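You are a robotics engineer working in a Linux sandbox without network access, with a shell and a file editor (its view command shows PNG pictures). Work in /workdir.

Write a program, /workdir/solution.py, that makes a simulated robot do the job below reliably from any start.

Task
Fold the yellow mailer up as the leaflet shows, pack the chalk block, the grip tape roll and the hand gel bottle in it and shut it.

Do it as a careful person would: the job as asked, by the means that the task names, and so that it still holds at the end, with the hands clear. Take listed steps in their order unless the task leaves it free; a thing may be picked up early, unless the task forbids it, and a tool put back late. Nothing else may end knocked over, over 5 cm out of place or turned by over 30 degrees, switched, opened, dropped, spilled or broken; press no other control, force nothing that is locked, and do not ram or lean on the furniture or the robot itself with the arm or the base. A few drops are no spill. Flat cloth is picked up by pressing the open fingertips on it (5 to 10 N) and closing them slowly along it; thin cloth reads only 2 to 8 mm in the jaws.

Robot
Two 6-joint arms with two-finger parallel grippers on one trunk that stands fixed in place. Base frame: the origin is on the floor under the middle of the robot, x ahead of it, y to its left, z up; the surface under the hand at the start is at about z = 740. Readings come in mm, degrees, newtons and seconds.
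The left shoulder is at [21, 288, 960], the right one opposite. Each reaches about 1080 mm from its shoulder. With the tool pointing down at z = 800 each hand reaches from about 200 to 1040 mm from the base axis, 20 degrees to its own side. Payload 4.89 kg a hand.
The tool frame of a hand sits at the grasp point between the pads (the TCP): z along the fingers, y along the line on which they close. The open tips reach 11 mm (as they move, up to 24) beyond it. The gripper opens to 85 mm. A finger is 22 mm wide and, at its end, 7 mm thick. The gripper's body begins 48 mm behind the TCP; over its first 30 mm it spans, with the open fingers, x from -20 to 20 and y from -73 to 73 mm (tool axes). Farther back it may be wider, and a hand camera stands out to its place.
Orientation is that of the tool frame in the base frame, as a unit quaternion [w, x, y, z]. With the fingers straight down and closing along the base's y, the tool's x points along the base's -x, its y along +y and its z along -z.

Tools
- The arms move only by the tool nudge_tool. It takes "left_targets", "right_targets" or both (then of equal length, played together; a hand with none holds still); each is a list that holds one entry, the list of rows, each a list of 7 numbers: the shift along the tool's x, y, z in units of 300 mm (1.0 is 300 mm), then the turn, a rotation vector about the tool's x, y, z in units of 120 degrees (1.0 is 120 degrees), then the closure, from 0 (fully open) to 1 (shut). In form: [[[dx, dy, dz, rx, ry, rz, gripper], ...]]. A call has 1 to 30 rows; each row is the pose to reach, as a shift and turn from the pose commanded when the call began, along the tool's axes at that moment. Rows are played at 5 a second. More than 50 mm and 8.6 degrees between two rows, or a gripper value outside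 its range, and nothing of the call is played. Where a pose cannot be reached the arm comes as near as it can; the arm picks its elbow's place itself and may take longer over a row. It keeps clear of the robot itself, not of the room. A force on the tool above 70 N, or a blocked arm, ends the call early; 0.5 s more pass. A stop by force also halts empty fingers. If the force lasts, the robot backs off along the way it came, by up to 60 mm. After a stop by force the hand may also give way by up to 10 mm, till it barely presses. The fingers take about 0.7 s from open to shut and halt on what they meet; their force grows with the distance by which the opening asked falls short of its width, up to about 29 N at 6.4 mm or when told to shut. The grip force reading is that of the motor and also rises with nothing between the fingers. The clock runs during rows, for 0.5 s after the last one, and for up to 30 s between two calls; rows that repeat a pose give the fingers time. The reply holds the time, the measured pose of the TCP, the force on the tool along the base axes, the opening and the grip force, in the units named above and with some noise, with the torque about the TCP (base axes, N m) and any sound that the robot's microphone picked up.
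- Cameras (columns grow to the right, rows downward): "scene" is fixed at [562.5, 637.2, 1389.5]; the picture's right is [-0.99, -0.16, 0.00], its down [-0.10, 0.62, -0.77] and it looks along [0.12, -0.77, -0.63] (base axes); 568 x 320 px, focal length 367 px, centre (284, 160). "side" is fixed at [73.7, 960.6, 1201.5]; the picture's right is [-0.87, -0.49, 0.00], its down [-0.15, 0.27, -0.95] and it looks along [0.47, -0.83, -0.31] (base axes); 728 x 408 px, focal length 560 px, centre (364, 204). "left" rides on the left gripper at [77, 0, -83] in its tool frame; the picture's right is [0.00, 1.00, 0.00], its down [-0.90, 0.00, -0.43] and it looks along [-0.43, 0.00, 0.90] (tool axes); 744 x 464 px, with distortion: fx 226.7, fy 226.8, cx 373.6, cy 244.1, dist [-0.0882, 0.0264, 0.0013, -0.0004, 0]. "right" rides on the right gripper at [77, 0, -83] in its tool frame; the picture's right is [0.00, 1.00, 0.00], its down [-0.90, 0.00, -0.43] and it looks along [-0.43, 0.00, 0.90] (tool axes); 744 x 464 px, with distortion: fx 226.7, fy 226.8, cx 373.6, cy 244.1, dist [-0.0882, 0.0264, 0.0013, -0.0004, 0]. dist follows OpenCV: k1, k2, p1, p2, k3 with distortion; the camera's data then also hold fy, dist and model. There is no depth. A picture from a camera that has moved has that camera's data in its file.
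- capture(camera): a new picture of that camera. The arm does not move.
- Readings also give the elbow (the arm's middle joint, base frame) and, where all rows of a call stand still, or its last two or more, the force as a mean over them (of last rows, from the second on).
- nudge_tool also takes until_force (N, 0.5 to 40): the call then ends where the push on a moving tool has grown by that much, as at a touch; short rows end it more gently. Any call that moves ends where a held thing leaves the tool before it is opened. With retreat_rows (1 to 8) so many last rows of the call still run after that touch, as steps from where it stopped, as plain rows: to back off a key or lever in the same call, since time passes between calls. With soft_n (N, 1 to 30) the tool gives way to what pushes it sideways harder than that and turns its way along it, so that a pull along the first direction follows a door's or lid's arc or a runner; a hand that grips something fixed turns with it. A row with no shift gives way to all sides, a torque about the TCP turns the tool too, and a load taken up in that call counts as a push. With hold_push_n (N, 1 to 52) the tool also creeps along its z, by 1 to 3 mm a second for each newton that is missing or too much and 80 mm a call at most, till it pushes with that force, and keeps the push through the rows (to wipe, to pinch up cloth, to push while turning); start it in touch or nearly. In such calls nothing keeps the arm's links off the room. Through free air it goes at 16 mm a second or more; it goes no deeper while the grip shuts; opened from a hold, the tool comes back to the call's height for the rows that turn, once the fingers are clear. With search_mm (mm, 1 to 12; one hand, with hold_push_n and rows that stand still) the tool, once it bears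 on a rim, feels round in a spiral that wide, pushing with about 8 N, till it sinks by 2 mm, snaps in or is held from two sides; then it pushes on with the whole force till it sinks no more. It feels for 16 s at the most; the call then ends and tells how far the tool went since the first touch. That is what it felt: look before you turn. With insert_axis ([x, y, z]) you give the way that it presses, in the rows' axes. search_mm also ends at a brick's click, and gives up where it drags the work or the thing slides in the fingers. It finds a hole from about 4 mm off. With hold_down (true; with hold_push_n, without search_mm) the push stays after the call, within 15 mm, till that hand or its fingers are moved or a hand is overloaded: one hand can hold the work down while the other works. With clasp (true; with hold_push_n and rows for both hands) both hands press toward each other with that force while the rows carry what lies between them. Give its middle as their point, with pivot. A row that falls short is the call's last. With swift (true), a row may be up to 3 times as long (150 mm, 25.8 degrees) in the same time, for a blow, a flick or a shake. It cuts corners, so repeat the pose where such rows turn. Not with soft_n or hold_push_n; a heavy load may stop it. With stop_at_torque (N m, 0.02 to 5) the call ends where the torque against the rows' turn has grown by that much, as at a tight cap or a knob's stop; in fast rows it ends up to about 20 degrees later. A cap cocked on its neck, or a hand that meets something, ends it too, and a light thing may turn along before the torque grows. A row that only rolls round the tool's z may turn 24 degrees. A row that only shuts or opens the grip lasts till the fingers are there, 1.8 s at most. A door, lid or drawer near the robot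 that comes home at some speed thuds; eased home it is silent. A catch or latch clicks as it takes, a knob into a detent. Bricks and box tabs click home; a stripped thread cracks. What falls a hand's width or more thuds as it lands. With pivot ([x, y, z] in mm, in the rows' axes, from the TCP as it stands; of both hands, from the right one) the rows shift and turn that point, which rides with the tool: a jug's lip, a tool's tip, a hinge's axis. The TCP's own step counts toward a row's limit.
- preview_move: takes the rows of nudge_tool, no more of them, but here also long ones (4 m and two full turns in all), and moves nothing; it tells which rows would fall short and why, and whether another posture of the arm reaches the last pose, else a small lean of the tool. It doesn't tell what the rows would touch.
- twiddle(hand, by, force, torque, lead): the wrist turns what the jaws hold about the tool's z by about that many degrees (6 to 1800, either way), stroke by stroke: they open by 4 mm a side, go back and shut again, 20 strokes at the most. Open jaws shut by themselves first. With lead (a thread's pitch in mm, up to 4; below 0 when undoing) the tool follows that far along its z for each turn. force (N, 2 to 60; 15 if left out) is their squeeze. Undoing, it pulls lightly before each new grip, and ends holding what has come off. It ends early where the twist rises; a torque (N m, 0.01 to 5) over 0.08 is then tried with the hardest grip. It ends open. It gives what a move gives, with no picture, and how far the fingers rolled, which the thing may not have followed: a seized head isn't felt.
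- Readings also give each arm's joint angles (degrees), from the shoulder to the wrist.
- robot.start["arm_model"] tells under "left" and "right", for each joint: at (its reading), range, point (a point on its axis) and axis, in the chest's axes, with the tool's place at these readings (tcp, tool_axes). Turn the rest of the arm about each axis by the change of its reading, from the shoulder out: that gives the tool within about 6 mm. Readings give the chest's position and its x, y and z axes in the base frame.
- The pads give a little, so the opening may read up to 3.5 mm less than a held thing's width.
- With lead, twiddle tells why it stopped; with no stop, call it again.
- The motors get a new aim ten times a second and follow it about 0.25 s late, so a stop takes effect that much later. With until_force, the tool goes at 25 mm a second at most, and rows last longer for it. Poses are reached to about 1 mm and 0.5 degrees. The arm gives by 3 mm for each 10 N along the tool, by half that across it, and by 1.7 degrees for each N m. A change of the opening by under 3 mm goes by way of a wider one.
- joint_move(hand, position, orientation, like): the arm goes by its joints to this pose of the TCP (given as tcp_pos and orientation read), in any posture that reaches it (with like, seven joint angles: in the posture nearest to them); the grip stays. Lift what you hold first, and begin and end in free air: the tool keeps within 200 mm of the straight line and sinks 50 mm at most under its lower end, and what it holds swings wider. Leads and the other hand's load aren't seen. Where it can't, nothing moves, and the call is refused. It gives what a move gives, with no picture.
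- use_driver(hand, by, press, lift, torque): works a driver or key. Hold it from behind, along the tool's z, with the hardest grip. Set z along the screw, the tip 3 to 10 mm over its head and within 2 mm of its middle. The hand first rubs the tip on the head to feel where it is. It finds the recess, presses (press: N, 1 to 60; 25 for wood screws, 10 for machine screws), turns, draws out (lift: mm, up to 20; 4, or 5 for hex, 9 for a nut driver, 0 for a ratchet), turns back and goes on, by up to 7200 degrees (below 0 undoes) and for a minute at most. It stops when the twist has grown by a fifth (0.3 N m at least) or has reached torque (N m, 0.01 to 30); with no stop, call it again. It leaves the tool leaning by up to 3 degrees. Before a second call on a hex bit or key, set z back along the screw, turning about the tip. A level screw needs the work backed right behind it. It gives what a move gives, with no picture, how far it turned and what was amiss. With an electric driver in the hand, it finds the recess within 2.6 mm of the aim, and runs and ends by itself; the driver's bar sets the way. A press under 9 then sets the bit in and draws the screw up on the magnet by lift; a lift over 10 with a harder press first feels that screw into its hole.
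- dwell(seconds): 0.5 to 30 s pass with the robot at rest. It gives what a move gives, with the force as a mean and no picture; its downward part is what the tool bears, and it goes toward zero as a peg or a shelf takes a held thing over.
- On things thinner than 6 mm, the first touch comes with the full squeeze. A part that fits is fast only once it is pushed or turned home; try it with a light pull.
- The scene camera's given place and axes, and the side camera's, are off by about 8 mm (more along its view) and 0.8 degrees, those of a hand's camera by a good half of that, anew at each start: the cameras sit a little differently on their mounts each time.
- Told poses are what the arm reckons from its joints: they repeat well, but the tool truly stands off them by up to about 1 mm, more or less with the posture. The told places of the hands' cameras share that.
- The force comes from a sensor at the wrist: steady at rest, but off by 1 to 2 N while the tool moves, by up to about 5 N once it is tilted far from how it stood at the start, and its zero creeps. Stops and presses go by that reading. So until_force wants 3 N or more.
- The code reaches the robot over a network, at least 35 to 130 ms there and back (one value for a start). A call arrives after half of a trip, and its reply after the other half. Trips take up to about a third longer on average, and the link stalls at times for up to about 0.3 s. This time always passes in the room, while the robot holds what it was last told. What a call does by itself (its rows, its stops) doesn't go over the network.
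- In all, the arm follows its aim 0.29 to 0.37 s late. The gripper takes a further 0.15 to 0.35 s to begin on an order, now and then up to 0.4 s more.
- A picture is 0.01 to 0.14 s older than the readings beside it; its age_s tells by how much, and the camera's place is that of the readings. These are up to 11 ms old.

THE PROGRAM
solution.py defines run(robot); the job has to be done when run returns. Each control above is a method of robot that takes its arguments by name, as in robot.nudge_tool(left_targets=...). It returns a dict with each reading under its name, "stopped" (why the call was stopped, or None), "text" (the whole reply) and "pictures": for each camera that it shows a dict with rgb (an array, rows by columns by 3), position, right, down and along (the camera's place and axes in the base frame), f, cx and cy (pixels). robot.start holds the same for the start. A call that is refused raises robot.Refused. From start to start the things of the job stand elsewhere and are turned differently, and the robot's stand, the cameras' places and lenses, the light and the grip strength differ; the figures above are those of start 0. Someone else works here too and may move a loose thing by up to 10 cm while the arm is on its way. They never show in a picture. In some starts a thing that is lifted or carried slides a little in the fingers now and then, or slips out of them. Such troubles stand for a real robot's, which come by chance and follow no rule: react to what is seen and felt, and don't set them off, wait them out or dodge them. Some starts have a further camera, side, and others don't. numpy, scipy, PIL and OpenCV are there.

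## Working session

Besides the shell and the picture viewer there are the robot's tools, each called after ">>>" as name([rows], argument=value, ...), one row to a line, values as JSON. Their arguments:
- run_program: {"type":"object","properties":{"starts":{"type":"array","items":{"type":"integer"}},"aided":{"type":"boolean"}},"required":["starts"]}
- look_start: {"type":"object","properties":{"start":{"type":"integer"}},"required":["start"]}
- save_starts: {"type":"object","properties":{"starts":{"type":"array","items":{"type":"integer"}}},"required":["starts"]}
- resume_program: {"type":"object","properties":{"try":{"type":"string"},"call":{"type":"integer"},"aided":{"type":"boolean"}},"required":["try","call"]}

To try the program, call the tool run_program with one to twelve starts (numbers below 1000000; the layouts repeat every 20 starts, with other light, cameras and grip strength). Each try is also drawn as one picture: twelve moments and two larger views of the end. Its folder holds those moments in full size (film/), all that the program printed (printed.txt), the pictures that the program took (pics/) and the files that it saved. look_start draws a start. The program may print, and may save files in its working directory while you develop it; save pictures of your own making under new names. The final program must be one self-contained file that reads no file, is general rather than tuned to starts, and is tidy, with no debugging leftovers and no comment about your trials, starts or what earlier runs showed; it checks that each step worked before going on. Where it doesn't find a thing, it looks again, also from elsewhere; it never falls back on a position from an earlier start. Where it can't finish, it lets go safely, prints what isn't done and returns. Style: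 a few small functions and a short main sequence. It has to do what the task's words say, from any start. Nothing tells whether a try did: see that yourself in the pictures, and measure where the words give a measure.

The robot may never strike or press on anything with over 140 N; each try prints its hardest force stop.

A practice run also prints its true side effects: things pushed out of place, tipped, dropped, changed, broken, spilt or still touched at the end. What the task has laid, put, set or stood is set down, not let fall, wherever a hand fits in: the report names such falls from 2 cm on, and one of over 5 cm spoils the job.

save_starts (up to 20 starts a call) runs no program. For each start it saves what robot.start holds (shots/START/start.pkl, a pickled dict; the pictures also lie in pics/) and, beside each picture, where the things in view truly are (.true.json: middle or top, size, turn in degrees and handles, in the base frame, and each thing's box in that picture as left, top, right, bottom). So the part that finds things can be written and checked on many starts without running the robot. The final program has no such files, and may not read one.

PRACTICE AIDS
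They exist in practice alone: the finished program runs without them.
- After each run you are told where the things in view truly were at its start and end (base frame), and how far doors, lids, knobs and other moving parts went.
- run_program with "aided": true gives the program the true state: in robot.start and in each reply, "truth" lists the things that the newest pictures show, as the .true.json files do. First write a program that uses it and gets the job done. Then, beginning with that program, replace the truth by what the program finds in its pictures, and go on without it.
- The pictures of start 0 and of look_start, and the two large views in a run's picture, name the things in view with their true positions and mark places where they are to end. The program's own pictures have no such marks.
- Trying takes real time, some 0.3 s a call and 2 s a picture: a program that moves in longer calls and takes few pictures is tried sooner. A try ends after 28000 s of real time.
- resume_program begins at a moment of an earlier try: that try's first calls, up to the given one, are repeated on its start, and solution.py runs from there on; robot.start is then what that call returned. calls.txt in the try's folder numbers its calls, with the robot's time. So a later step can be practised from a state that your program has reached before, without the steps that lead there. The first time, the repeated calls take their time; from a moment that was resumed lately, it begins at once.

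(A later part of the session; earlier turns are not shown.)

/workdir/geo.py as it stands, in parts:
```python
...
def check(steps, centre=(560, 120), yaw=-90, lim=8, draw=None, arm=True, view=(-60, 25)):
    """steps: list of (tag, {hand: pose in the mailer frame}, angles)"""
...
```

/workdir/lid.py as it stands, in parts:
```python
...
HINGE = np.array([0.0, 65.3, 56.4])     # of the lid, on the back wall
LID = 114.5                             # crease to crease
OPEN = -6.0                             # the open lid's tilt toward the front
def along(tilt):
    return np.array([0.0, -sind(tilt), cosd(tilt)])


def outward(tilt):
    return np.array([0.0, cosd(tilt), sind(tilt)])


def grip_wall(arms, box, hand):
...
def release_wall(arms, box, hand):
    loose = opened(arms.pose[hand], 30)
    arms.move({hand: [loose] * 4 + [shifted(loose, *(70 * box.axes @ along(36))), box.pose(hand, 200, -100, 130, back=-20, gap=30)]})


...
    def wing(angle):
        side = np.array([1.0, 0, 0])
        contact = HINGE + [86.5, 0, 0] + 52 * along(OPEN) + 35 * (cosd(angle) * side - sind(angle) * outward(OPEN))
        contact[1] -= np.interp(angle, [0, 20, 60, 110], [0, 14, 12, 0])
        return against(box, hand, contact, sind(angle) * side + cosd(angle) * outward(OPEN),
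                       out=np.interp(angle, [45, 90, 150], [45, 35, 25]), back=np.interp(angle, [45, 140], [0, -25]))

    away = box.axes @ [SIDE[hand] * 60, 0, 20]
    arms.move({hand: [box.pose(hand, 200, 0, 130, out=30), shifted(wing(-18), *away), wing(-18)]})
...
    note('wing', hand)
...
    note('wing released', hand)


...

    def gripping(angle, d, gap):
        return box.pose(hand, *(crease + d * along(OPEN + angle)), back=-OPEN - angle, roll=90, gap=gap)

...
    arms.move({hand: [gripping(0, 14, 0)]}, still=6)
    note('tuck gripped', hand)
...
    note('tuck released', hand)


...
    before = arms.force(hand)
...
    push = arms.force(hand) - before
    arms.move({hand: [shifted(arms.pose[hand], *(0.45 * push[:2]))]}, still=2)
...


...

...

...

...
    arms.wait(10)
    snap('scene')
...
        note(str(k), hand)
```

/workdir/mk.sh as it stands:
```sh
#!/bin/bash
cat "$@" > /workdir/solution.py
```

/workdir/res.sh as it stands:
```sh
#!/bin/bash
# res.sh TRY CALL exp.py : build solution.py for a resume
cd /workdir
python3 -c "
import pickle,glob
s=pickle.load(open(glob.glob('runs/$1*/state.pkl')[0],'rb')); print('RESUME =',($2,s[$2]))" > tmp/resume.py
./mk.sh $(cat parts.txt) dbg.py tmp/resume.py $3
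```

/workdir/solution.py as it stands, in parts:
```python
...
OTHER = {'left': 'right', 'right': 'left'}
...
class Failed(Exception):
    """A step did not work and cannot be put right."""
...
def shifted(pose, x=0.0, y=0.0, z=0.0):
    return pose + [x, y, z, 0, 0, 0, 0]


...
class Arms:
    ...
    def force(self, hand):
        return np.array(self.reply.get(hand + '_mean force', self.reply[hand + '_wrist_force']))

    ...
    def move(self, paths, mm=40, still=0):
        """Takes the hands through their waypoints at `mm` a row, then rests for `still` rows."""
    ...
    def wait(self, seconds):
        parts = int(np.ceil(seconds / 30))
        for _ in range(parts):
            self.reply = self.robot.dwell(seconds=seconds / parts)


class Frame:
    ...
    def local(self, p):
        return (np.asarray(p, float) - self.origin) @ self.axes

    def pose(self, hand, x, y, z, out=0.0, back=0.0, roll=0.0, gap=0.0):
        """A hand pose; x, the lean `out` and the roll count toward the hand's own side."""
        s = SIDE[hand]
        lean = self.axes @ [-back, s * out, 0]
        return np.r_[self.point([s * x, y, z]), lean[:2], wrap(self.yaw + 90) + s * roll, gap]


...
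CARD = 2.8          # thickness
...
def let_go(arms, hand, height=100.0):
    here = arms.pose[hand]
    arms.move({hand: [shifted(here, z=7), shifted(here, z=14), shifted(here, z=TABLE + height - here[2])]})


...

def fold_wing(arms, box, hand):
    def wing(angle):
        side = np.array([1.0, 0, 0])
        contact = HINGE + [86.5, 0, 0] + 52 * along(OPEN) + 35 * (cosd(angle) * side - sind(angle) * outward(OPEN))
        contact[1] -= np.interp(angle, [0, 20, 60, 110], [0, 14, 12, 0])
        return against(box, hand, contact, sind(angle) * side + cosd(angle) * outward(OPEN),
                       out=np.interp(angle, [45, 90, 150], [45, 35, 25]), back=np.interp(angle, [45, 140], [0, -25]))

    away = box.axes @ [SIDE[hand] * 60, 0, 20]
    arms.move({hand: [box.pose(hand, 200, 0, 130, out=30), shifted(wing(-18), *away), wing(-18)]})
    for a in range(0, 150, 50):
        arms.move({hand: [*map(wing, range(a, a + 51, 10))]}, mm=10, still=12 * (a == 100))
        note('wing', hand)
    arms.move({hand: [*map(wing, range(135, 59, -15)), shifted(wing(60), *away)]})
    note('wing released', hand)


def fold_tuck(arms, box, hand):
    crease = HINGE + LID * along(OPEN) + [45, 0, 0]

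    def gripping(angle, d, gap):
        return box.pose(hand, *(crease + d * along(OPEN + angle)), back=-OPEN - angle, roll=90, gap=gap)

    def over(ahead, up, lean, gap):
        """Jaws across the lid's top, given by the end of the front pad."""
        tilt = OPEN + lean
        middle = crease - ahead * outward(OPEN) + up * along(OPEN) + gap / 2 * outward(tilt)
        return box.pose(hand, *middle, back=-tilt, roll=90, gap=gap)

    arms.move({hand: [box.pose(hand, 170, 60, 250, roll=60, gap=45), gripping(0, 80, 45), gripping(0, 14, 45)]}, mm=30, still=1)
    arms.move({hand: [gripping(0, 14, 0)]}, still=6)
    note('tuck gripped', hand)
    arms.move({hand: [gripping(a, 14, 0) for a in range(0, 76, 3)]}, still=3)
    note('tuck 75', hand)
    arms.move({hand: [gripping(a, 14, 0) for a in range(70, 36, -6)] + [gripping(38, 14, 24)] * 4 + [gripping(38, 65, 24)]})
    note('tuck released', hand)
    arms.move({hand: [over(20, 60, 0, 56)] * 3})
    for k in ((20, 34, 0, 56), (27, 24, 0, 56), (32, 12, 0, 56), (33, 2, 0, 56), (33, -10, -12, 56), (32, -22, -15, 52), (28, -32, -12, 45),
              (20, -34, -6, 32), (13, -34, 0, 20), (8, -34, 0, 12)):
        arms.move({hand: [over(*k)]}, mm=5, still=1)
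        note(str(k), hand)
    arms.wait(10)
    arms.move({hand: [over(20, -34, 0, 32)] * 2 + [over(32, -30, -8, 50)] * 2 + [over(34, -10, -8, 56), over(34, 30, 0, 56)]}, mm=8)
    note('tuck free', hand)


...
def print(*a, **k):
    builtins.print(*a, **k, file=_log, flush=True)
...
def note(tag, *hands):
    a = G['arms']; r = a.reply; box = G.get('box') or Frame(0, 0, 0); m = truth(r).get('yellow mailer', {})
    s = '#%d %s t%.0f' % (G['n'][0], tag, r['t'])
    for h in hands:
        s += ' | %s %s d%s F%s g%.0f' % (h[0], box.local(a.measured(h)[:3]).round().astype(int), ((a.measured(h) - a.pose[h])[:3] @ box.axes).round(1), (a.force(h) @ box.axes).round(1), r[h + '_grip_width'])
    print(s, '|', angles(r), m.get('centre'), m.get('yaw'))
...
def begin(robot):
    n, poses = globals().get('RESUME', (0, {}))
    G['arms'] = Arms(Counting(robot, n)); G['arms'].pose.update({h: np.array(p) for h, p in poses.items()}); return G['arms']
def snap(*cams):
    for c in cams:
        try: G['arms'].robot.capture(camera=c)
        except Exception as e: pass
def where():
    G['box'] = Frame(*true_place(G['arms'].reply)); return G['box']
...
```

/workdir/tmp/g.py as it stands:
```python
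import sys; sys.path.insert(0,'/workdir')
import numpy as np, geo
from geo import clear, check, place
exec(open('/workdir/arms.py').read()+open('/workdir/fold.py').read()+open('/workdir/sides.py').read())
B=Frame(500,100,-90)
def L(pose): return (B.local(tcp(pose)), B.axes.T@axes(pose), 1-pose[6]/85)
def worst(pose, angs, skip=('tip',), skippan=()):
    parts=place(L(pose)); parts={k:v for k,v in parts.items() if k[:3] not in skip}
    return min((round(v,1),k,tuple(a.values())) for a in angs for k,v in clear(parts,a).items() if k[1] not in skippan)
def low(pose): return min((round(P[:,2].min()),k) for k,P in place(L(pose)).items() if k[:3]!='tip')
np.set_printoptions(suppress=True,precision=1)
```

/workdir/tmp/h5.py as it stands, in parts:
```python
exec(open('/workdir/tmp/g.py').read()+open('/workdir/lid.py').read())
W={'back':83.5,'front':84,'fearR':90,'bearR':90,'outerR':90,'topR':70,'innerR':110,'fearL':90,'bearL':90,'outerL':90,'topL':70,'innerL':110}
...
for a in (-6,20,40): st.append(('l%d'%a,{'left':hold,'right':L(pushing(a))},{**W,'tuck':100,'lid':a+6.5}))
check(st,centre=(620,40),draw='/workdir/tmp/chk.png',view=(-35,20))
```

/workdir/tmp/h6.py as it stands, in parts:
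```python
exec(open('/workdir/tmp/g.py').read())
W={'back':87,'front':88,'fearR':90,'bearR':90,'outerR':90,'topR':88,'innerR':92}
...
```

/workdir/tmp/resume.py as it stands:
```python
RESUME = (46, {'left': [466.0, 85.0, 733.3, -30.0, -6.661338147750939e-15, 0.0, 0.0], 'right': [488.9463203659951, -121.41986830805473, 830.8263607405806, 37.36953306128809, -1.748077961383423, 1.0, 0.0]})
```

```bash
cd /workdir
python3 - <<'E'
s=open('lid.py').read()
s=s.replace("def fold_wing(arms, box, hand):","def fold_wing(arms, box, hand, far=120):")
i=s.index("    for a in range(0, 150, 50):"); j=s.index("def fold_tuck")
s=s[:i]+'''    arms.move({hand: [*map(wing, range(-10, far + 1, 10))]}, mm=10, still=4)
    note('wing', hand)
    arms.move({hand: [*map(wing, range(far - 15, 44, -15)), shifted(wing(45), *away)]})
    note('wing released', hand)


'''+'''def bend_tuck(arms, box, hand):
    """Breaks the tuck's crease by gripping the flap and turning it forward."""
    crease = HINGE + LID * along(OPEN) + [45, -3, 0]

    def gripping(angle, d, gap):
        return box.pose(hand, *(crease + d * along(OPEN + angle)), back=-OPEN - angle, roll=90, gap=gap)

    arms.move({hand: [box.pose(hand, 170, 60, 250, roll=60, gap=50), gripping(0, 80, 50), gripping(0, 14, 50)]}, mm=30, still=1)
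    arms.move({hand: [gripping(0, 14, 0)]}, still=6)
    note('tuck gripped', hand)
    arms.move({hand: [gripping(a, 14, 0) for a in range(0, 82, 4)]}, still=8)
    note('tuck bent', hand)
    arms.move({hand: [gripping(a, 14, 0) for a in range(74, 40, -6)] + [gripping(42, 14, 24)] * 4 + [gripping(42, 65, 24)]})
    note('tuck released', hand)


def press_wall(arms, box, hand):
    """Holds the box down by the top of a side wall, clear of the lid."""
    spot = box.pose(hand, 103, 0, 56, out=25, roll=90)
    arms.move({hand: [shifted(spot, z=60), shifted(spot, z=10)]}, still=3)
    before = arms.force(hand)
    arms.move({hand: [shifted(spot, z=-10)]}, mm=4, still=3)
    push = arms.force(hand) - before
    arms.move({hand: [shifted(arms.pose[hand], *(0.45 * push[:2]))]}, still=2)
    note('wall pressed', hand)


def shut_lid(arms, box, hand, gap=44.0):
    def crease(tilt):
        return HINGE + [-25, np.interp(tilt, [20, 45], [-3, 0]), 0] + LID * along(tilt)

    def on_tuck(tilt, angle, lean):
        """The front finger's end on the tuck, which is turned by `angle` from the lid."""
        normal = outward(tilt + angle)
        sunk = min(ahead * -outward(lean) @ normal + up * along(lean) @ normal for ahead, up in ((-4, 0), (3, 0), (8.7, 4)))
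        end = crease(tilt) + 35 * along(tilt + angle) + (CARD / 2 - sunk) * normal
        return box.pose(hand, *(end + (4 + gap / 2) * outward(lean)), back=-lean, roll=90, gap=gap)

    def on_lid(tilt, lean):
        """The rear finger's end on the lid."""
        end = crease(tilt) - 30 * along(tilt) + CARD / 2 * outward(tilt)
        return box.pose(hand, *(end - gap / 2 * outward(lean)), back=-lean, roll=90, gap=gap)

    start = on_tuck(-14, 40, -8)
    arms.move({hand: [shifted(start, z=45)] * 3 + [start]}, mm=20)
    for k in ((-3, 40, -8), (6, 43, -8), (12, 50, -8), (16, 62, -8), (19, 76, -8), (21, 90, -10), (23, 100, -11), (35, 100, 1), (50, 100, 16), (60, 100, 26), (69, 100, 35)):
        arms.move({hand: [on_tuck(*k)]}, mm=4, still=1)
        note(str(k), hand, OTHER[hand])
    for k in ((70, 33), (75, 18), (80, 6), (85, -4), (90, -8), (93, -8)):
        arms.move({hand: [on_lid(*k)]}, mm=3, still=2)
        note(str(k), hand, OTHER[hand])
    arms.wait(10)
    snap('scene')
    for k in ((90, -8), (86, -8), (78, -8), (60, -8)):
        arms.move({hand: [on_lid(*k)]}, mm=3, still=3)
        note(str(k), hand)
'''
open('lid.py','w').write(s)
E
cat > e10.py <<'E'


def run(robot):
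    arms = begin(robot)
    try:
        box = where()
        arms.move({'left': [box.pose('left', 200, -60, 130, out=20)]})
        grip_wall(arms, box, 'right'); fold_wing(arms, box, 'left'); release_wall(arms, box, 'right')
        arms.move({'left': [box.pose('left', 170, -20, 140)]})
        grip_wall(arms, box, 'left'); fold_wing(arms, box, 'right')
        bend_tuck(arms, box, 'right'); release_wall(arms, box, 'left'); box = where()
        press_wall(arms, box, 'left')
        shut_lid(arms, box, 'right')
        let_go(arms, 'left'); arms.wait(10); snap('scene', 'left'); arms.wait(.5); note('end')
    except Failed as e:
        print('FAILED', e); note('failed', 'left', 'right')
E
cat > tmp/h7.py <<'E'
src=open('/workdir/lid.py').read()
exec(open('/workdir/tmp/g.py').read()+src)
i=src.index("    def crease(tilt)"); j=src.index("    start = on_tuck")
import textwrap; box=B; hand='right'; gap=44.; exec(textwrap.dedent(src[i:j]))
W={'back':84,'front':85,'fearR':90,'bearR':90,'outerR':90,'topR':85,'innerR':95,'fearL':90,'bearL':90,'outerL':90,'topL':85,'innerL':95,'wingR':88,'wingL':88}
hold=L(B.pose('left',103,0,56,out=25,roll=90))
st=[(str(k),{'left':hold,'right':L(on_tuck(*k))},{**W,'lid':k[0]+6,'tuck':k[1]}) for k in ((-3,40,-8),(19,76,-8),(23,100,-11),(50,100,16),(69,100,35))]
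st+=[(str(k),{'left':hold,'right':L(on_lid(*k))},{**W,'lid':k[0]+6,'tuck':a}) for k,a in (((70,33),100),((75,18),88),((90,-8),82))]
check(st,centre=(620,20),draw='/workdir/tmp/chk.png',view=(0,3))
for p in (on_tuck(69,100,35),on_lid(70,33)): print(B.local(p[:3]))
E
python3 tmp/h7.py | cut -c1-220; ./res.sh 030 144 e10.py; python3 -m py_compile solution.py
```

```text
(-3, 40, -8) | l q[108 141  65 -84] tip+/outerL:2 tip-/outerL:2 tip+/topL:0 tip-/topL:0 | r q[ 46  87  87 -65] tip+/tuck:0 || hands 91 body tip+
(19, 76, -8) | l q[108 141  65 -84] tip+/outerL:2 tip-/outerL:2 tip+/topL:0 tip-/topL:0 | r q[ 64  98  86 -63] tip+/tuck:0 || hands 80 body link-
(23, 100, -11) | l q[108 141  65 -84] tip+/outerL:2 tip-/outerL:2 tip+/topL:0 tip-/topL:0 | r q[ 63  97  85 -64] tip-/lid:1 tip+/tuck:1 || hands 74 body link-
(50, 100, 16) | l q[108 141  65 -84] tip+/outerL:2 tip-/outerL:2 tip+/topL:0 tip-/topL:0 | r q[ 93 140  99 -58] tip+/tuck:0 || hands 68 link+ tip-
(69, 100, 35) | l q[108 141  65 -84] tip+/outerL:2 tip-/outerL:2 tip+/topL:0 tip-/topL:0 | r q[105 171 111 -57] tip+/tuck:0 || hands 65 tip- tip-
(70, 33) | l q[108 141  65 -84] tip+/outerL:2 tip-/outerL:2 tip+/topL:0 tip-/topL:0 | r q[105 169 109 -57] tip+/front:3 tip-/lid:0 tip+/tuck:0 || hands 63 tip- tip-
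(75, 18) | l q[108 141  65 -84] tip+/outerL:2 tip-/outerL:2 tip+/topL:0 tip-/topL:0 | r q[ 98 148 100 -57] tip-/lid:0 || hands 61 tip- tip-
(90, -8) | l q[108 141  65 -84] tip+/outerL:2 tip-/outerL:2 tip+/topL:0 tip-/topL:0 | r q[ 81 115  86 -61] tip-/lid:0 || hands 57 tip- tip-
[-25.  -31.1  78.8]
[-25.  -32.1  74.6]
```

View /workdir/tmp/chk.png

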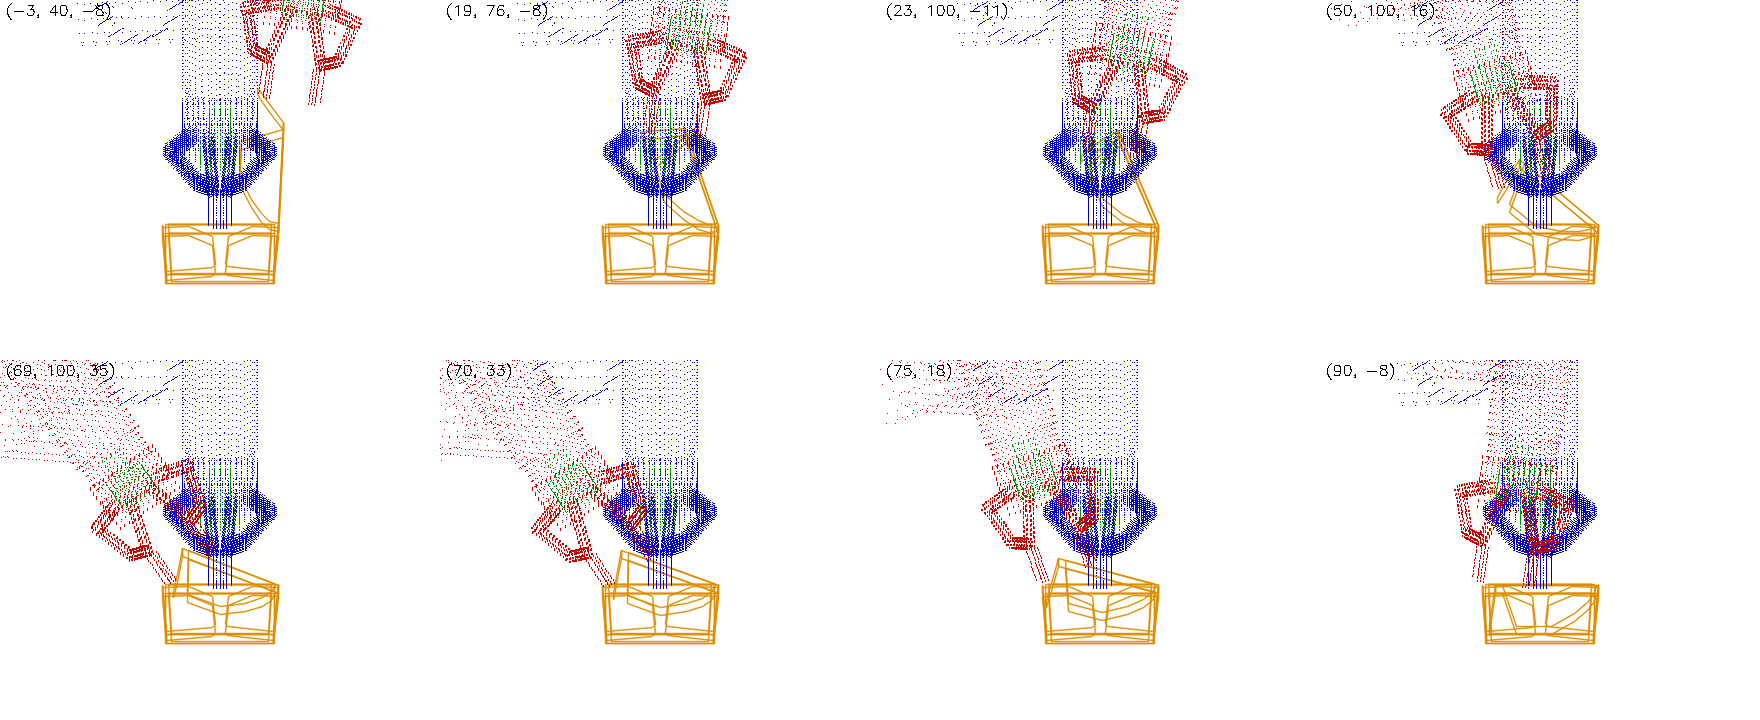

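>>> resume_program(try="030_start18", call=144, aided=true)

```text
start 18: the program ran to its end; ended at 483 s after 35 calls; force stops 1, the hardest at 70 N; side effects: kit box flap is still touched; picture: runs/031_start18/film.png
truly, at the start (base frame, mm): yellow mailer middle [629.0, 56.0, 741.0], turned -95.0 degrees; chalk block middle [527.0, -310.0, 755.0], turned 124.0 degrees; yellow mailer inside top [633.0, 55.0, 743.0], turned -95.0 degrees; grip tape roll middle [633.0, -220.0, 752.0], turned -27.0 degrees; hand gel bottle middle [755.0, -178.0, 751.0], turned 43.0 degrees; yellow mailer front wall middle [544.0, 63.0, 741.0], turned to 0.0 degrees (shut 90.0, open 0.0); yellow mailer left front ear middle [555.0, 184.0, 741.0], turned to -0.0 degrees (shut 90.0, open 0.0); yellow mailer left outer wall middle [640.0, 181.0, 741.0], turned to -0.0 degrees (shut 90.0, open 0.0); yellow mailer left wall top middle [643.0, 212.0, 741.0], turned to 0.0 degrees (shut 90.0, open 0.0); yellow mailer left inner wall middle [646.0, 242.0, 741.0], turned to 0.0 degrees (shut 90.0, open 0.0); yellow mailer right front ear middle [534.0, -57.0, 741.0], turned to -0.0 degrees (shut 90.0, open 0.0); yellow mailer back wall middle [716.0, 48.0, 741.0], turned to -0.0 degrees (shut 90.0, open 0.0); yellow mailer left back ear middle [725.0, 169.0, 741.0], turned to 0.0 degrees (shut 90.0, open 0.0); vinyl hand weight middle [594.0, -490.0, 764.0], turned 0.0 degrees; yellow mailer right outer wall middle [619.0, -70.0, 741.0], turned to -0.0 degrees (shut 90.0, open 0.0); vinyl hand weight middle [506.0, -490.0, 761.0], turned 0.0 degrees
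truly, at the end (base frame, mm): yellow mailer middle [582.0, 5.0, 742.0], turned -90.0 degrees; chalk block middle [576.0, 18.0, 758.0], turned 180.0 degrees; yellow mailer inside top [586.0, 5.0, 743.0], turned -90.0 degrees; grip tape roll middle [563.0, -43.0, 756.0], turned -25.0 degrees; hand gel bottle middle [582.0, 66.0, 754.0], turned 0.0 degrees; yellow mailer tuck flap middle [602.0, 5.0, 909.0], turned to -85.4 degrees (shut 90.0, open 0.0); yellow mailer left back ear middle [615.0, 100.0, 768.0], turned to 89.5 degrees (shut 90.0, open 0.0); yellow mailer lid middle [612.0, 5.0, 846.0], turned to 30.6 degrees (shut 90.0, open 0.0); yellow mailer left lid wing middle [598.0, 105.0, 839.0], turned to 50.5 degrees (shut 90.0, open 0.0); yellow mailer left wall top middle [582.0, 101.0, 796.0], turned to 95.2 degrees (shut 90.0, open 0.0); yellow mailer left outer wall middle [582.0, 104.0, 769.0], turned to 89.5 degrees (shut 90.0, open 0.0); yellow mailer left inner wall middle [582.0, 97.0, 769.0], turned to 84.1 degrees (shut 90.0, open 0.0); yellow mailer left front ear middle [547.0, 100.0, 770.0], turned to 89.5 degrees (shut 90.0, open 0.0); yellow mailer back wall middle [641.0, 5.0, 769.0], turned to 90.1 degrees (shut 90.0, open 0.0); yellow mailer right lid wing middle [597.0, -94.0, 839.0], turned to 50.9 degrees (shut 90.0, open 0.0); yellow mailer front wall middle [521.0, 5.0, 769.0], turned to 85.6 degrees (shut 90.0, open 0.0)
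truly, parts that move: yellow mailer front wall turns from 90 (shut) to 0 (open) degrees: 0 at the start, 0 to 92.3 on the way, 85.6 at the end; yellow mailer left front ear turns from 90 (shut) to 0 (open) degrees: -0 at the start, -13.1 to 145.3 on the way, 89.5 at the end; yellow mailer left outer wall turns from 90 (shut) to 0 (open) degrees: -0 at the start, -0 to 90.4 on the way, 89.5 at the end; yellow mailer left wall top turns from 90 (shut) to 0 (open) degrees: 0 at the start, 0 to 96.6 on the way, 95.2 at the end; yellow mailer left inner wall turns from 90 (shut) to 0 (open) degrees: 0 at the start, 0 to 109.5 on the way, 84.1 at the end; yellow mailer right front ear turns from 90 (shut) to 0 (open) degrees: -0 at the start, -0 to 90 on the way, 89.5 at the end; yellow mailer back wall turns from 90 (shut) to 0 (open) degrees: -0 at the start, -0 to 91.4 on the way, 90.1 at the end; yellow mailer left back ear turns from 90 (shut) to 0 (open) degrees: 0 at the start, -7.6 to 142.9 on the way, 89.5 at the end
```

```bash
cd /workdir && ./lg 400 | sed -E 's/ (lfear|rfear|lbear|rbear|liwall|riwall|lowall|rowall|lwtop|rwtop)=-?[0-9]+//g' | cut -c1-230
```

```text
02:03
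runs/031_start18
#147 wall gripped t398 | r [ 95 -15  41] d[ 0.5  0.6 -0.7] F[0.1 0.8 2.7] g10 | bwall=85 fwall=85 lid=1 rlwing=1 [621.0, 20.0, 742.0] -90.0
#149 wing t405 | l [-80  34 113] d[-0.7 -0.4  1.3] F[-2.5  0.2  4.8] g0 | llwing=119 lid=2 rlwing=1 [621.0, 17.0, 743.0] -91.0
#150 wing released t407 | l [-181   43  131] d[ 0.7 -0.5  1.2] F[ 2.6 -0.8  4.7] g0 | bwall=91 fwall=85 llwing=62 rlwing=1 [620.0, 20.0, 741.0] -90.0
#154 wall gripped t417 | l [-95 -16  42] d[ 0.4  0.5 -0.1] F[2.6 0.8 3.4] g10 | bwall=91 fwall=85 llwing=62 [620.0, 20.0, 742.0] -90.0
#156 wing t424 | r [ 82  35 112] d[ 2.6  0.2 -0.2] F[5.3 0.3 0. ] g0 | llwing=62 rlwing=117 [621.0, 22.0, 743.0] -89.0
#157 wing released t426 | r [182  44 128] d[ 0.9  0.4 -1.2] F[-0.  -0.7 -1.9] g0 | bwall=91 fwall=85 llwing=62 lid=1 rlwing=60 [620.0, 20.0, 742.0] -90.0
#159 tuck gripped t434 | r [ 46  76 185] d[0.8 0.4 0.6] F[-0.1  0.4  1.6] g36 | bwall=91 fwall=85 llwing=62 lid=-10 rlwing=60 tflap=-4 [620.0, 20.0, 742.0] -90.0
   #160: stopped in row 9 (right hand): the held thing left the tool; the commanded pose is now the measured one
   #161: stopped in row 3 (right hand): the held thing left the tool; the commanded pose is now the measured one
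#162 tuck bent t442 | r [ 44  56 183] d[-0.7 -4.9  9.3] F[-1.7 -3.3 24.8] g44 | bwall=91 fwall=85 llwing=62 lid=11 rlwing=60 tflap=12 [621.0, 20.0, 742.0] -90.0
#163 tuck released t445 | r [ 43  35 218] d[-2.  -1.5 -4.9] F[ -7.4   2.4 -12. ] g40 | bwall=86 fwall=85 llwing=62 lid=-6 rlwing=60 tflap=1 [631.0, 14.0, 765.0] -92.0
#167 wall pressed t457 | l [-103    0   46] d[-0.2  0.3  0.2] F[ 1.2 -0.7  3.1] g0 | bwall=85 fwall=85 llwing=71 lid=-2 rlwing=60 tflap=-2 [636.0, -2.0, 771.0] -91.0
#169 (-3, 40, -8) t462 | r [-25  77 199] d[-0.2  0.4  1.5] F[0.7 2.1 2.7] g48 | l [-103    0   46] d[ 0.3  0.  -0.3] F[ 1.5 -1.   2.6] g0 | bwall=85 fwall=85 llwing=62 lid=-1 rlwing=60 tflap=-1 [641.0, -1.0, 741.0] -82.0
#170 (6, 43, -8) t465 | r [-25  52 193] d[-0.   0.5  1. ] F[1.6 1.  2.8] g48 | l [-103    0   46] d[ 0.3  0.  -0.3] F[ 1.5 -1.   2.5] g0 | bwall=85 fwall=85 llwing=62 lid=6 rlwing=60 tflap=1 [642.0, 0.0, 742.0] -81.0
#171 (12, 50, -8) t467 | r [-25  35 186] d[0.  0.1 2.2] F[0.8 1.7 4.4] g48 | l [-103    0   46] d[ 0.3  0.  -0.3] F[ 1.4 -0.7  2.8] g0 | bwall=85 fwall=85 llwing=62 lid=10 rlwing=60 tflap=-1 [639.0, 2.0, 741.0] -81.0
#172 (16, 62, -8) t469 | r [-25  24 175] d[-0.1  1.1  3.3] F[0.7 2.  5.4] g49 | l [-103    0   46] d[ 0.4  0.1 -0.3] F[ 1.3 -0.5  2.5] g0 | bwall=88 fwall=85 llwing=62 lid=12 rlwing=60 tflap=-6 [638.0, 2.0, 741.0] -81.0
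#173 (19, 76, -8) t471 | r [-25  17 170] d[0.3 1.4 9.9] F[ 4.  -0.4 17.4] g50 | l [-103    0   46] d[ 0.4 -0.2 -0. ] F[ 1.3 -0.9  2.3] g0 | bwall=89 fwall=85 llwing=62 lid=14 rlwing=60 tflap=-8 [638.0, 2.0, 741.0] -81.0
#174 (21, 90, -10) t474 | r [-25  14 166] d[-0.3  1.3 16.9] F[ 6.2 -5.  33.2] g51 | l [-103    0   46] d[0.3 0.2 0.5] F[ 1.5 -0.5  2.6] g0 | bwall=88 fwall=85 llwing=62 lid=25 rlwing=61 tflap=-14 [639.0, 3.0, 747.0] -82.0
   #175: stopped in row 4 (right hand): the held thing left the tool; the commanded pose is now the measured one
#176 (23, 100, -11) t477 | r [-25  13 144] d[-0.1  1.2  2.3] F[-1.9  2.5  8.1] g49 | l [-103    1   46] d[0.  0.4 0.3] F[ 1.5 -0.6  2.7] g0 | bwall=88 fwall=85 llwing=60 lid=33 rlwing=59 tflap=-78 [631.0, 2.0, 742.0] -81.0
#177 (35, 100, 1) t479 | r [-24  -2 134] d[0.6 0.9 5.6] F[ 2.7  3.7 13.8] g50 | l [-103    0   46] d[-0.1  0.4  0.5] F[ 0.2 -1.4  3.1] g0 | bwall=89 fwall=85 llwing=58 lid=32 rlwing=58 tflap=-78 [616.0, 3.0, 741.0] -84.0
#178 (50, 100, 16) t481 | r [-25 -14 129] d[-0.1  4.9 20.4] F[ 0.6 15.1 40.4] g53 | l [-103    0   46] d[0.1 0.3 0.5] F[ 1.5 -1.   2.7] g0 | bwall=90 fwall=85 llwing=54 lid=33 rlwing=54 tflap=-92 [594.0, 5.0, 742.0] -90.0
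   #179: stopped in row 6 (right hand): the force on the tool passed its limit at 70 N (the readings are from after the stop); the commanded pose is now the measured one
FAILED stopped in row 6 (right hand): the force on the tool passed its limit at 70 N (the readings are from after the stop); the commanded pose is now the measured one
#179 failed t483 | l [-103    0   46] d[-0.   0.2  0.4] F[ 1.6 -1.3  2.4] g0 | r [-26 -20 133] d[0. 0. 0.] F[ 3.  -1.2 11.1] g60 | bwall=90 fwall=86 llwing=50 lid=31 rlwing=51 tflap=-86 [582.0, 5.0, 742.0] -90.0
```

```bash
cd /workdir && python3 - <<'E'
s=open('lid.py').read()
s=s.replace("far=120","far=140")
i=s.index("    crease = HINGE + LID * along(OPEN) + [45, -3, 0]"); j=s.index("def press_wall")
s=s[:i]+'''    crease = np.array([45.0, 66.0, HINGE[2] + LID])

    def gripping(angle, d, gap):
        return box.pose(hand, *(crease + d * along(angle)), back=-angle, roll=90, gap=gap)

    arms.move({hand: [box.pose(hand, 180, 50, 250, roll=70, gap=70), gripping(0, 80, 70), gripping(0, 14, 70)]}, mm=30, still=1)
    arms.move({hand: [gripping(0, 14, 0)]}, still=6)
    note('tuck gripped', hand)
    if not 1 < arms.reply[hand + '_grip_width'] < 6:
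        raise Failed('the tuck flap is not between the fingers')
    arms.move({hand: [gripping(a, 14, 0) for a in range(0, 77, 4)]}, still=8)
    note('tuck bent', hand)
    arms.move({hand: [gripping(a, 14, 0) for a in range(70, 39, -6)] + [gripping(40, 14, 24)] * 4 + [gripping(40, 65, 24)]})
    note('tuck released', hand)


'''+s[j:]
s=s.replace("""    arms.move({hand: [shifted(arms.pose[hand], *(0.45 * push[:2]))]}, still=2)
""","""    if push[2] < 10:
        raise Failed('the holding hand is not on the side wall')
    arms.move({hand: [shifted(arms.pose[hand], *(0.45 * push[:2]))]}, still=2)
""")
open('lid.py','w').write(s)
E
cat > lgl <<'E'
#!/bin/bash
/workdir/lg 500 | sed -E 's/ (lfear|rfear|lbear|rbear|liwall|riwall|lowall|rowall|lwtop|rwtop)=-?[0-9]+//g' | cut -c1-${1:-230}
E
chmod +x lgl; ./res.sh 030 144 e10.py; python3 -m py_compile solution.py
```

```text
(no output)
```

>>> resume_program(try="030_start18", call=144, aided=true)

```text
start 18: the program ran to its end; ended at 492 s after 40 calls; force stops 1, the hardest at 74 N; side effects: kit box lid is still touched; kit box flap is still touched; kit box left side is still touched; picture: runs/032_start18/film.png
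truly, at the start (base frame, mm): yellow mailer middle [629.0, 56.0, 741.0], turned -95.0 degrees; chalk block middle [527.0, -310.0, 755.0], turned 124.0 degrees; yellow mailer inside top [633.0, 55.0, 743.0], turned -95.0 degrees; grip tape roll middle [633.0, -220.0, 752.0], turned -27.0 degrees; hand gel bottle middle [755.0, -178.0, 751.0], turned 43.0 degrees; yellow mailer front wall middle [544.0, 63.0, 741.0], turned to 0.0 degrees (shut 90.0, open 0.0); yellow mailer left front ear middle [555.0, 184.0, 741.0], turned to -0.0 degrees (shut 90.0, open 0.0); yellow mailer left outer wall middle [640.0, 181.0, 741.0], turned to -0.0 degrees (shut 90.0, open 0.0); yellow mailer left wall top middle [643.0, 212.0, 741.0], turned to 0.0 degrees (shut 90.0, open 0.0); yellow mailer left inner wall middle [646.0, 242.0, 741.0], turned to 0.0 degrees (shut 90.0, open 0.0); yellow mailer right front ear middle [534.0, -57.0, 741.0], turned to -0.0 degrees (shut 90.0, open 0.0); yellow mailer back wall middle [716.0, 48.0, 741.0], turned to -0.0 degrees (shut 90.0, open 0.0); yellow mailer left back ear middle [725.0, 169.0, 741.0], turned to 0.0 degrees (shut 90.0, open 0.0); vinyl hand weight middle [594.0, -490.0, 764.0], turned 0.0 degrees; yellow mailer right outer wall middle [619.0, -70.0, 741.0], turned to -0.0 degrees (shut 90.0, open 0.0); vinyl hand weight middle [506.0, -490.0, 761.0], turned 0.0 degrees
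truly, at the end (base frame, mm): yellow mailer middle [561.0, 23.0, 742.0], turned -100.0 degrees; chalk block middle [570.0, 30.0, 758.0], turned 169.0 degrees; yellow mailer inside top [565.0, 22.0, 743.0], turned -100.0 degrees; grip tape roll middle [539.0, -25.0, 756.0], turned -36.0 degrees; hand gel bottle middle [577.0, 76.0, 754.0], turned -8.0 degrees; yellow mailer lid middle [597.0, 17.0, 850.0], turned to 20.2 degrees (shut 90.0, open 0.0); yellow mailer tuck flap middle [574.0, 21.0, 879.0], turned to 153.0 degrees (shut 90.0, open 0.0); yellow mailer left wall top middle [577.0, 116.0, 796.0], turned to 94.1 degrees (shut 90.0, open 0.0); yellow mailer left lid wing middle [596.0, 114.0, 845.0], turned to 64.2 degrees (shut 90.0, open 0.0); yellow mailer left outer wall middle [578.0, 120.0, 769.0], turned to 90.4 degrees (shut 90.0, open 0.0); yellow mailer left inner wall middle [577.0, 113.0, 769.0], turned to 85.1 degrees (shut 90.0, open 0.0); yellow mailer back wall middle [618.0, 13.0, 769.0], turned to 91.4 degrees (shut 90.0, open 0.0); yellow mailer right lid wing middle [562.0, -73.0, 844.0], turned to 69.7 degrees (shut 90.0, open 0.0); yellow mailer front wall middle [501.0, 34.0, 769.0], turned to 85.6 degrees (shut 90.0, open 0.0); yellow mailer right wall top middle [544.0, -71.0, 796.0], turned to 93.7 degrees (shut 90.0, open 0.0); yellow mailer right inner wall middle [545.0, -67.0, 769.0], turned to 85.6 degrees (shut 90.0, open 0.0)
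truly, parts that move: yellow mailer front wall turns from 90 (shut) to 0 (open) degrees: 0 at the start, 0 to 85.6 on the way, 85.6 at the end; yellow mailer left front ear turns from 90 (shut) to 0 (open) degrees: -0 at the start, -0 to 90 on the way, 89.9 at the end; yellow mailer left outer wall turns from 90 (shut) to 0 (open) degrees: -0 at the start, -0 to 90.4 on the way, 90.4 at the end; yellow mailer left wall top turns from 90 (shut) to 0 (open) degrees: 0 at the start, 0 to 96.6 on the way, 94.1 at the end; yellow mailer left inner wall turns from 90 (shut) to 0 (open) degrees: 0 at the start, 0 to 94.7 on the way, 85.1 at the end; yellow mailer right front ear turns from 90 (shut) to 0 (open) degrees: -0 at the start, -0 to 89.8 on the way, 89.5 at the end; yellow mailer back wall turns from 90 (shut) to 0 (open) degrees: -0 at the start, -0 to 91.5 on the way, 91.4 at the end; yellow mailer left back ear turns from 90 (shut) to 0 (open) degrees: 0 at the start, 0 to 89.9 on the way, 89.8 at the end
```

```bash
cd /workdir && ./lgl
```

```text
02:08
runs/032_start18
#147 wall gripped t398 | r [ 95 -15  41] d[ 0.5  0.6 -0.7] F[0.1 0.8 2.7] g10 | bwall=85 fwall=85 lid=1 rlwing=1 [621.0, 20.0, 742.0] -90.0
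#149 wing t405 | l [-67  39 112] d[-0.2 -1.3  0.5] F[ 0.6 -1.1  4.5] g0 | fwall=85 llwing=145 lid=-3 [622.0, 18.0, 742.0] -91.0
#150 wing released t407 | l [-181   43  131] d[ 0.5 -0.4  1.1] F[ 2.8 -0.8  5. ] g0 | bwall=91 fwall=85 llwing=76 lid=-1 rlwing=1 [620.0, 19.0, 741.0] -90.0
#154 wall gripped t417 | l [-94 -16  42] d[0.6 0.3 0.1] F[2.4 0.9 3.3] g10 | bwall=91 fwall=85 llwing=76 lid=-1 [620.0, 20.0, 742.0] -90.0
#156 wing t425 | r [ 68  39 110] d[ 1.2 -0.5 -1. ] F[ 2.3 -0.7 -0. ] g0 | llwing=76 lid=-3 rlwing=144 [623.0, 22.0, 742.0] -89.0
#157 wing released t428 | r [182  44 129] d[ 0.7  0.2 -0.9] F[-1.   0.1 -1.4] g0 | bwall=91 fwall=85 llwing=76 lid=-1 rlwing=75 [621.0, 20.0, 742.0] -90.0
#159 tuck gripped t434 | r [ 46  65 184] d[ 0.6 -0.5 -1.3] F[-0.8 -0.6 -0.4] g3 | bwall=91 fwall=85 llwing=76 lid=-5 rlwing=75 tflap=3 [621.0, 20.0, 742.0] -90.0
#160 tuck bent t441 | r [ 45  52 174] d[ 0.4 -0.4 -0.3] F[-0.1 -0.6  6.1] g3 | bwall=90 fwall=85 llwing=76 lid=-2 rlwing=75 tflap=78 [621.0, 20.0, 741.0] -90.0
#161 tuck released t444 | r [ 46  25 219] d[ 1.   0.8 -1.2] F[0.1 1.6 1.7] g24 | bwall=90 fwall=85 llwing=76 lid=-1 rlwing=75 tflap=40 [621.0, 20.0, 742.0] -90.0
#165 wall pressed t455 | l [-103    0   55] d[0.2 2.7 9.3] F[ 0.8  2.3 20.4] g0 | bwall=90 fwall=85 llwing=76 lid=-1 rlwing=75 tflap=40 [620.0, 20.0, 741.0] -90.0
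#167 (-3, 40, -8) t461 | r [-24  77 197] d[ 0.8  0.2 -0.4] F[ 0.1  0.9 -1.1] g44 | l [-103    0   55] d[0.2 2.3 9.1] F[ 0.9  1.9 20. ] g0 | bwall=90 fwall=85 llwing=76 lid=-1 rlwing=75 tflap=40 [620.0, 20.0, 741.0] -90.0
#168 (6, 43, -8) t463 | r [-24  52 191] d[ 0.5  0.4 -0.4] F[-0.4  0.5 -0.3] g44 | l [-103    0   55] d[0.2 2.2 9.1] F[ 0.8  1.7 19.8] g0 | bwall=90 fwall=85 llwing=76 lid=5 rlwing=75 tflap=42 [620.0, 20.0, 741.0] -90.0
#169 (12, 50, -8) t465 | r [-24  35 184] d[0.6 0.4 0.3] F[-0.3  1.3  0.1] g44 | l [-103    0   55] d[0.3 2.2 9.1] F[ 1.   1.4 20.2] g0 | bwall=91 fwall=85 llwing=76 lid=10 rlwing=75 tflap=49 [620.0, 20.0, 741.0] -90.0
#170 (16, 62, -8) t467 | r [-25  22 173] d[ 0.4 -0.2  1.1] F[0.4 0.5 2.5] g44 | l [-103    0   55] d[0.1 2.1 9.1] F[ 0.8  1.6 20.1] g0 | bwall=91 fwall=85 llwing=76 lid=14 rlwing=75 tflap=62 [620.0, 20.0, 741.0] -90.0
#171 (19, 76, -8) t468 | r [-24  15 162] d[ 0.5 -0.6  1.3] F[-0.  -1.3  4. ] g45 | l [-103    0   55] d[0.1 2.1 9.1] F[ 0.6  1.9 19.9] g0 | bwall=91 fwall=85 llwing=76 lid=17 rlwing=75 tflap=75 [620.0, 20.0, 741.0] -90.0
#172 (21, 90, -10) t470 | r [-24  13 152] d[0.5 0.1 2.7] F[ 1.  -1.2  5.2] g45 | l [-103    0   55] d[0.1 2.  9.1] F[ 0.2  0.5 20.4] g0 | bwall=91 fwall=85 llwing=76 lid=19 rlwing=75 tflap=88 [620.0, 20.0, 741.0] -90.0
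#173 (23, 100, -11) t471 | r [-25  12 143] d[0.2 0.  1.8] F[ 1.8 -1.7  4.2] g45 | l [-103    0   55] d[0.1 2.  9.1] F[ 0.2  0.7 20.3] g0 | bwall=91 fwall=85 llwing=76 lid=21 rlwing=75 tflap=101 [620.0, 20.0, 741.0] -90.0
#174 (35, 100, 1) t474 | r [-25  -2 131] d[0.2 1.  2. ] F[-0.5  3.5  3.2] g45 | l [-103    0   55] d[0.1 1.9 9. ] F[ 0.2 -0.4 20.7] g0 | bwall=91 fwall=85 llwing=76 lid=26 rlwing=76 tflap=107 [619.0, 19.0, 741.0] -90.0
#175 (50, 100, 16) t476 | r [-23 -13 121] d[ 2.2  5.7 11.8] F[ 6.2 12.1 21.3] g47 | l [-103   -2   54] d[0.6 0.6 8.3] F[ 1.2 -3.6 20.2] g0 | bwall=91 fwall=85 llwing=75 lid=30 rlwing=77 tflap=116 [612.0, 18.0, 742.0] -94.0
#176 (60, 100, 26) t479 | r [-23 -18 115] d[ 2.4  8.7 21.9] F[10.3 19.  37.8] g49 | l [-103   -3   54] d[ 0.3 -0.5  8. ] F[-0.7 -6.2 19.7] g0 | bwall=91 fwall=86 llwing=72 lid=31 rlwing=75 tflap=113 [604.0, 18.0, 742.0] -97.0
#177 (69, 100, 35) t480 | r [-23 -23 104] d[ 2.3  8.2 25.5] F[ 8.9 20.7 49. ] g50 | l [-103   -3   52] d[ 0.1 -0.5  5.9] F[-0.9 -4.6 14.5] g0 | bwall=92 fwall=86 llwing=68 lid=31 rlwing=73 tflap=118 [586.0, 18.0, 742.0] -105.0
#178 (70, 33) t482 | r [-23 -24 102] d[ 1.8  8.4 27.6] F[11.4 18.6 52.9] g51 | l [-104   -3   48] d[-0.7 -0.5  1.6] F[-1.3 -1.1  6.4] g0 | bwall=92 fwall=86 llwing=66 lid=31 rlwing=71 tflap=115 [585.0, 18.0, 742.0] -106.0
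   #179: stopped in row 4 (right hand): the held thing left the tool; the commanded pose is now the measured one
#180 (75, 18) t485 | r [-24 -34  89] d[ 0.6  3.  15.9] F[ 9.8 -2.9 32.6] g47 | l [-104   -3   47] d[-0.3 -0.5  1. ] F[-0.3  0.6  1.9] g0 | bwall=91 fwall=86 llwing=65 lid=28 rlwing=70 tflap=133 [564.0, 22.0, 742.0] -102.0
#181 (80, 6) t487 | r [-25 -34  89] d[ 0.   5.1 18.9] F[ 7.8  2.6 38. ] g48 | l [-104   -3   47] d[-0.5 -1.2  1.2] F[-0.8 -1.   2.4] g0 | bwall=91 fwall=86 llwing=64 lid=28 rlwing=70 tflap=142 [563.0, 23.0, 741.0] -102.0
#182 (85, -4) t489 | r [-25 -32  91] d[ 0.2  8.7 24.3] F[ 7.8  2.  47.1] g49 | l [-104   -3   47] d[-0.5 -1.2  1.2] F[-1.2 -0.9  2.1] g0 | bwall=91 fwall=86 llwing=64 lid=25 rlwing=70 tflap=146 [563.0, 23.0, 741.0] -102.0
#183 (90, -8) t490 | r [-25 -30  92] d[ 0.1 10.7 31.5] F[14.2  2.2 62.1] g51 | l [-104   -4   47] d[-0.5 -1.2  1.3] F[-1.3 -0.4  1.2] g0 | bwall=91 fwall=86 llwing=64 lid=22 rlwing=70 tflap=148 [563.0, 23.0, 741.0] -102.0
   #184: stopped in row 4 (right hand): the force on the tool passed its limit at 74 N (the readings are from after the stop); the commanded pose is now the measured one
FAILED stopped in row 4 (right hand): the force on the tool passed its limit at 74 N (the readings are from after the stop); the commanded pose is now the measured one
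#184 failed t492 | l [-104   -2   46] d[-1.   0.   0.4] F[-1.4  0.5  0.6] g0 | r [-25 -29  94] d[0. 0. 0.] F[14.1 -1.4 70.3] g45 | bwall=91 fwall=86 llwing=64 lid=20 rlwing=70 tflap=153 [561.0, 23.0, 742.0] -100.0
```

```bash
cd /workdir && sed -i 's/far=140/far=150/; s/range(-10, far + 1, 10))\]}, mm=10, still=4/range(-10, far + 1, 10))]}, mm=10, still=16/' lid.py && python3 - <<'E'
s=open('lid.py').read()
s=s.replace("""        note(str(k), hand, OTHER[hand])
    for k in ((70""","""        note(str(k), hand)
        if np.linalg.norm(arms.force(hand)) > 20:
            raise Failed('jam')
    for k in ((70""").replace("note(str(k), hand, OTHER[hand])","note(str(k), hand)")
open('lid.py','w').write(s)
E
./res.sh 030 144 e10.py; python3 -m py_compile solution.py
```

```text
(no output)
```

>>> resume_program(try="030_start18", call=144, aided=true)

```text
start 18: the program ran to its end; ended at 528 s after 52 calls; force stops 0; side effects: none; picture: runs/033_start18/film.png
truly, at the start (base frame, mm): yellow mailer middle [629.0, 56.0, 741.0], turned -95.0 degrees; chalk block middle [527.0, -310.0, 755.0], turned 124.0 degrees; yellow mailer inside top [633.0, 55.0, 743.0], turned -95.0 degrees; grip tape roll middle [633.0, -220.0, 752.0], turned -27.0 degrees; hand gel bottle middle [755.0, -178.0, 751.0], turned 43.0 degrees; yellow mailer front wall middle [544.0, 63.0, 741.0], turned to 0.0 degrees (shut 90.0, open 0.0); yellow mailer left front ear middle [555.0, 184.0, 741.0], turned to -0.0 degrees (shut 90.0, open 0.0); yellow mailer left outer wall middle [640.0, 181.0, 741.0], turned to -0.0 degrees (shut 90.0, open 0.0); yellow mailer left wall top middle [643.0, 212.0, 741.0], turned to 0.0 degrees (shut 90.0, open 0.0); yellow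 mailer left inner wall middle [646.0, 242.0, 741.0], turned to 0.0 degrees (shut 90.0, open 0.0); yellow mailer right front ear middle [534.0, -57.0, 741.0], turned to -0.0 degrees (shut 90.0, open 0.0); yellow mailer back wall middle [716.0, 48.0, 741.0], turned to -0.0 degrees (shut 90.0, open 0.0); yellow mailer left back ear middle [725.0, 169.0, 741.0], turned to 0.0 degrees (shut 90.0, open 0.0); vinyl hand weight middle [594.0, -490.0, 764.0], turned 0.0 degrees; yellow mailer right outer wall middle [619.0, -70.0, 741.0], turned to -0.0 degrees (shut 90.0, open 0.0); vinyl hand weight middle [506.0, -490.0, 761.0], turned 0.0 degrees
truly, at the end (base frame, mm): chalk block middle [627.0, 29.0, 758.0], turned -179.0 degrees; grip tape roll middle [611.0, -29.0, 755.0], turned -26.0 degrees; hand gel bottle middle [626.0, 76.0, 754.0], turned 2.0 degrees; yellow mailer left wall top middle [620.0, 115.0, 797.0], turned to 85.0 degrees (shut 90.0, open 0.0); yellow mailer lid middle [620.0, 20.0, 794.0], turned to 90.9 degrees (shut 90.0, open 0.0); yellow mailer left lid wing middle [619.0, 107.0, 774.0], turned to 89.2 degrees (shut 90.0, open 0.0); yellow mailer left outer wall middle [619.0, 118.0, 769.0], turned to 89.5 degrees (shut 90.0, open 0.0); yellow mailer left inner wall middle [620.0, 111.0, 770.0], turned to 94.2 degrees (shut 90.0, open 0.0); yellow mailer left front ear middle [584.0, 114.0, 770.0], turned to 89.5 degrees (shut 90.0, open 0.0); yellow mailer tuck flap middle [564.0, 19.0, 768.0], turned to 88.5 degrees (shut 90.0, open 0.0); yellow mailer front wall middle [559.0, 19.0, 769.0], turned to 84.9 degrees (shut 90.0, open 0.0); yellow mailer back wall middle [678.0, 20.0, 769.0], turned to 91.4 degrees (shut 90.0, open 0.0); yellow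 mailer right wall top middle [621.0, -76.0, 797.0], turned to 82.9 degrees (shut 90.0, open 0.0); yellow mailer right lid wing middle [620.0, -68.0, 774.0], turned to 89.1 degrees (shut 90.0, open 0.0); yellow mailer right inner wall middle [621.0, -72.0, 770.0], turned to 96.3 degrees (shut 90.0, open 0.0); yellow mailer right front ear middle [585.0, -76.0, 770.0], turned to 89.5 degrees (shut 90.0, open 0.0)
truly, parts that move: yellow mailer front wall turns from 90 (shut) to 0 (open) degrees: 0 at the start, 0 to 84.9 on the way, 84.9 at the end; yellow mailer left front ear turns from 90 (shut) to 0 (open) degrees: -0 at the start, -0 to 89.9 on the way, 89.5 at the end; yellow mailer left outer wall turns from 90 (shut) to 0 (open) degrees: -0 at the start, -0 to 90.4 on the way, 89.5 at the end; yellow mailer left wall top turns from 90 (shut) to 0 (open) degrees: 0 at the start, 0 to 86.7 on the way, 85 at the end; yellow mailer left inner wall turns from 90 (shut) to 0 (open) degrees: 0 at the start, 0 to 94.8 on the way, 94.2 at the end; yellow mailer right front ear turns from 90 (shut) to 0 (open) degrees: -0 at the start, -0 to 89.8 on the way, 89.5 at the end; yellow mailer back wall turns from 90 (shut) to 0 (open) degrees: -0 at the start, -0 to 91.4 on the way, 91.4 at the end; yellow mailer left back ear turns from 90 (shut) to 0 (open) degrees: 0 at the start, 0 to 89.9 on the way, 89.5 at the end
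```

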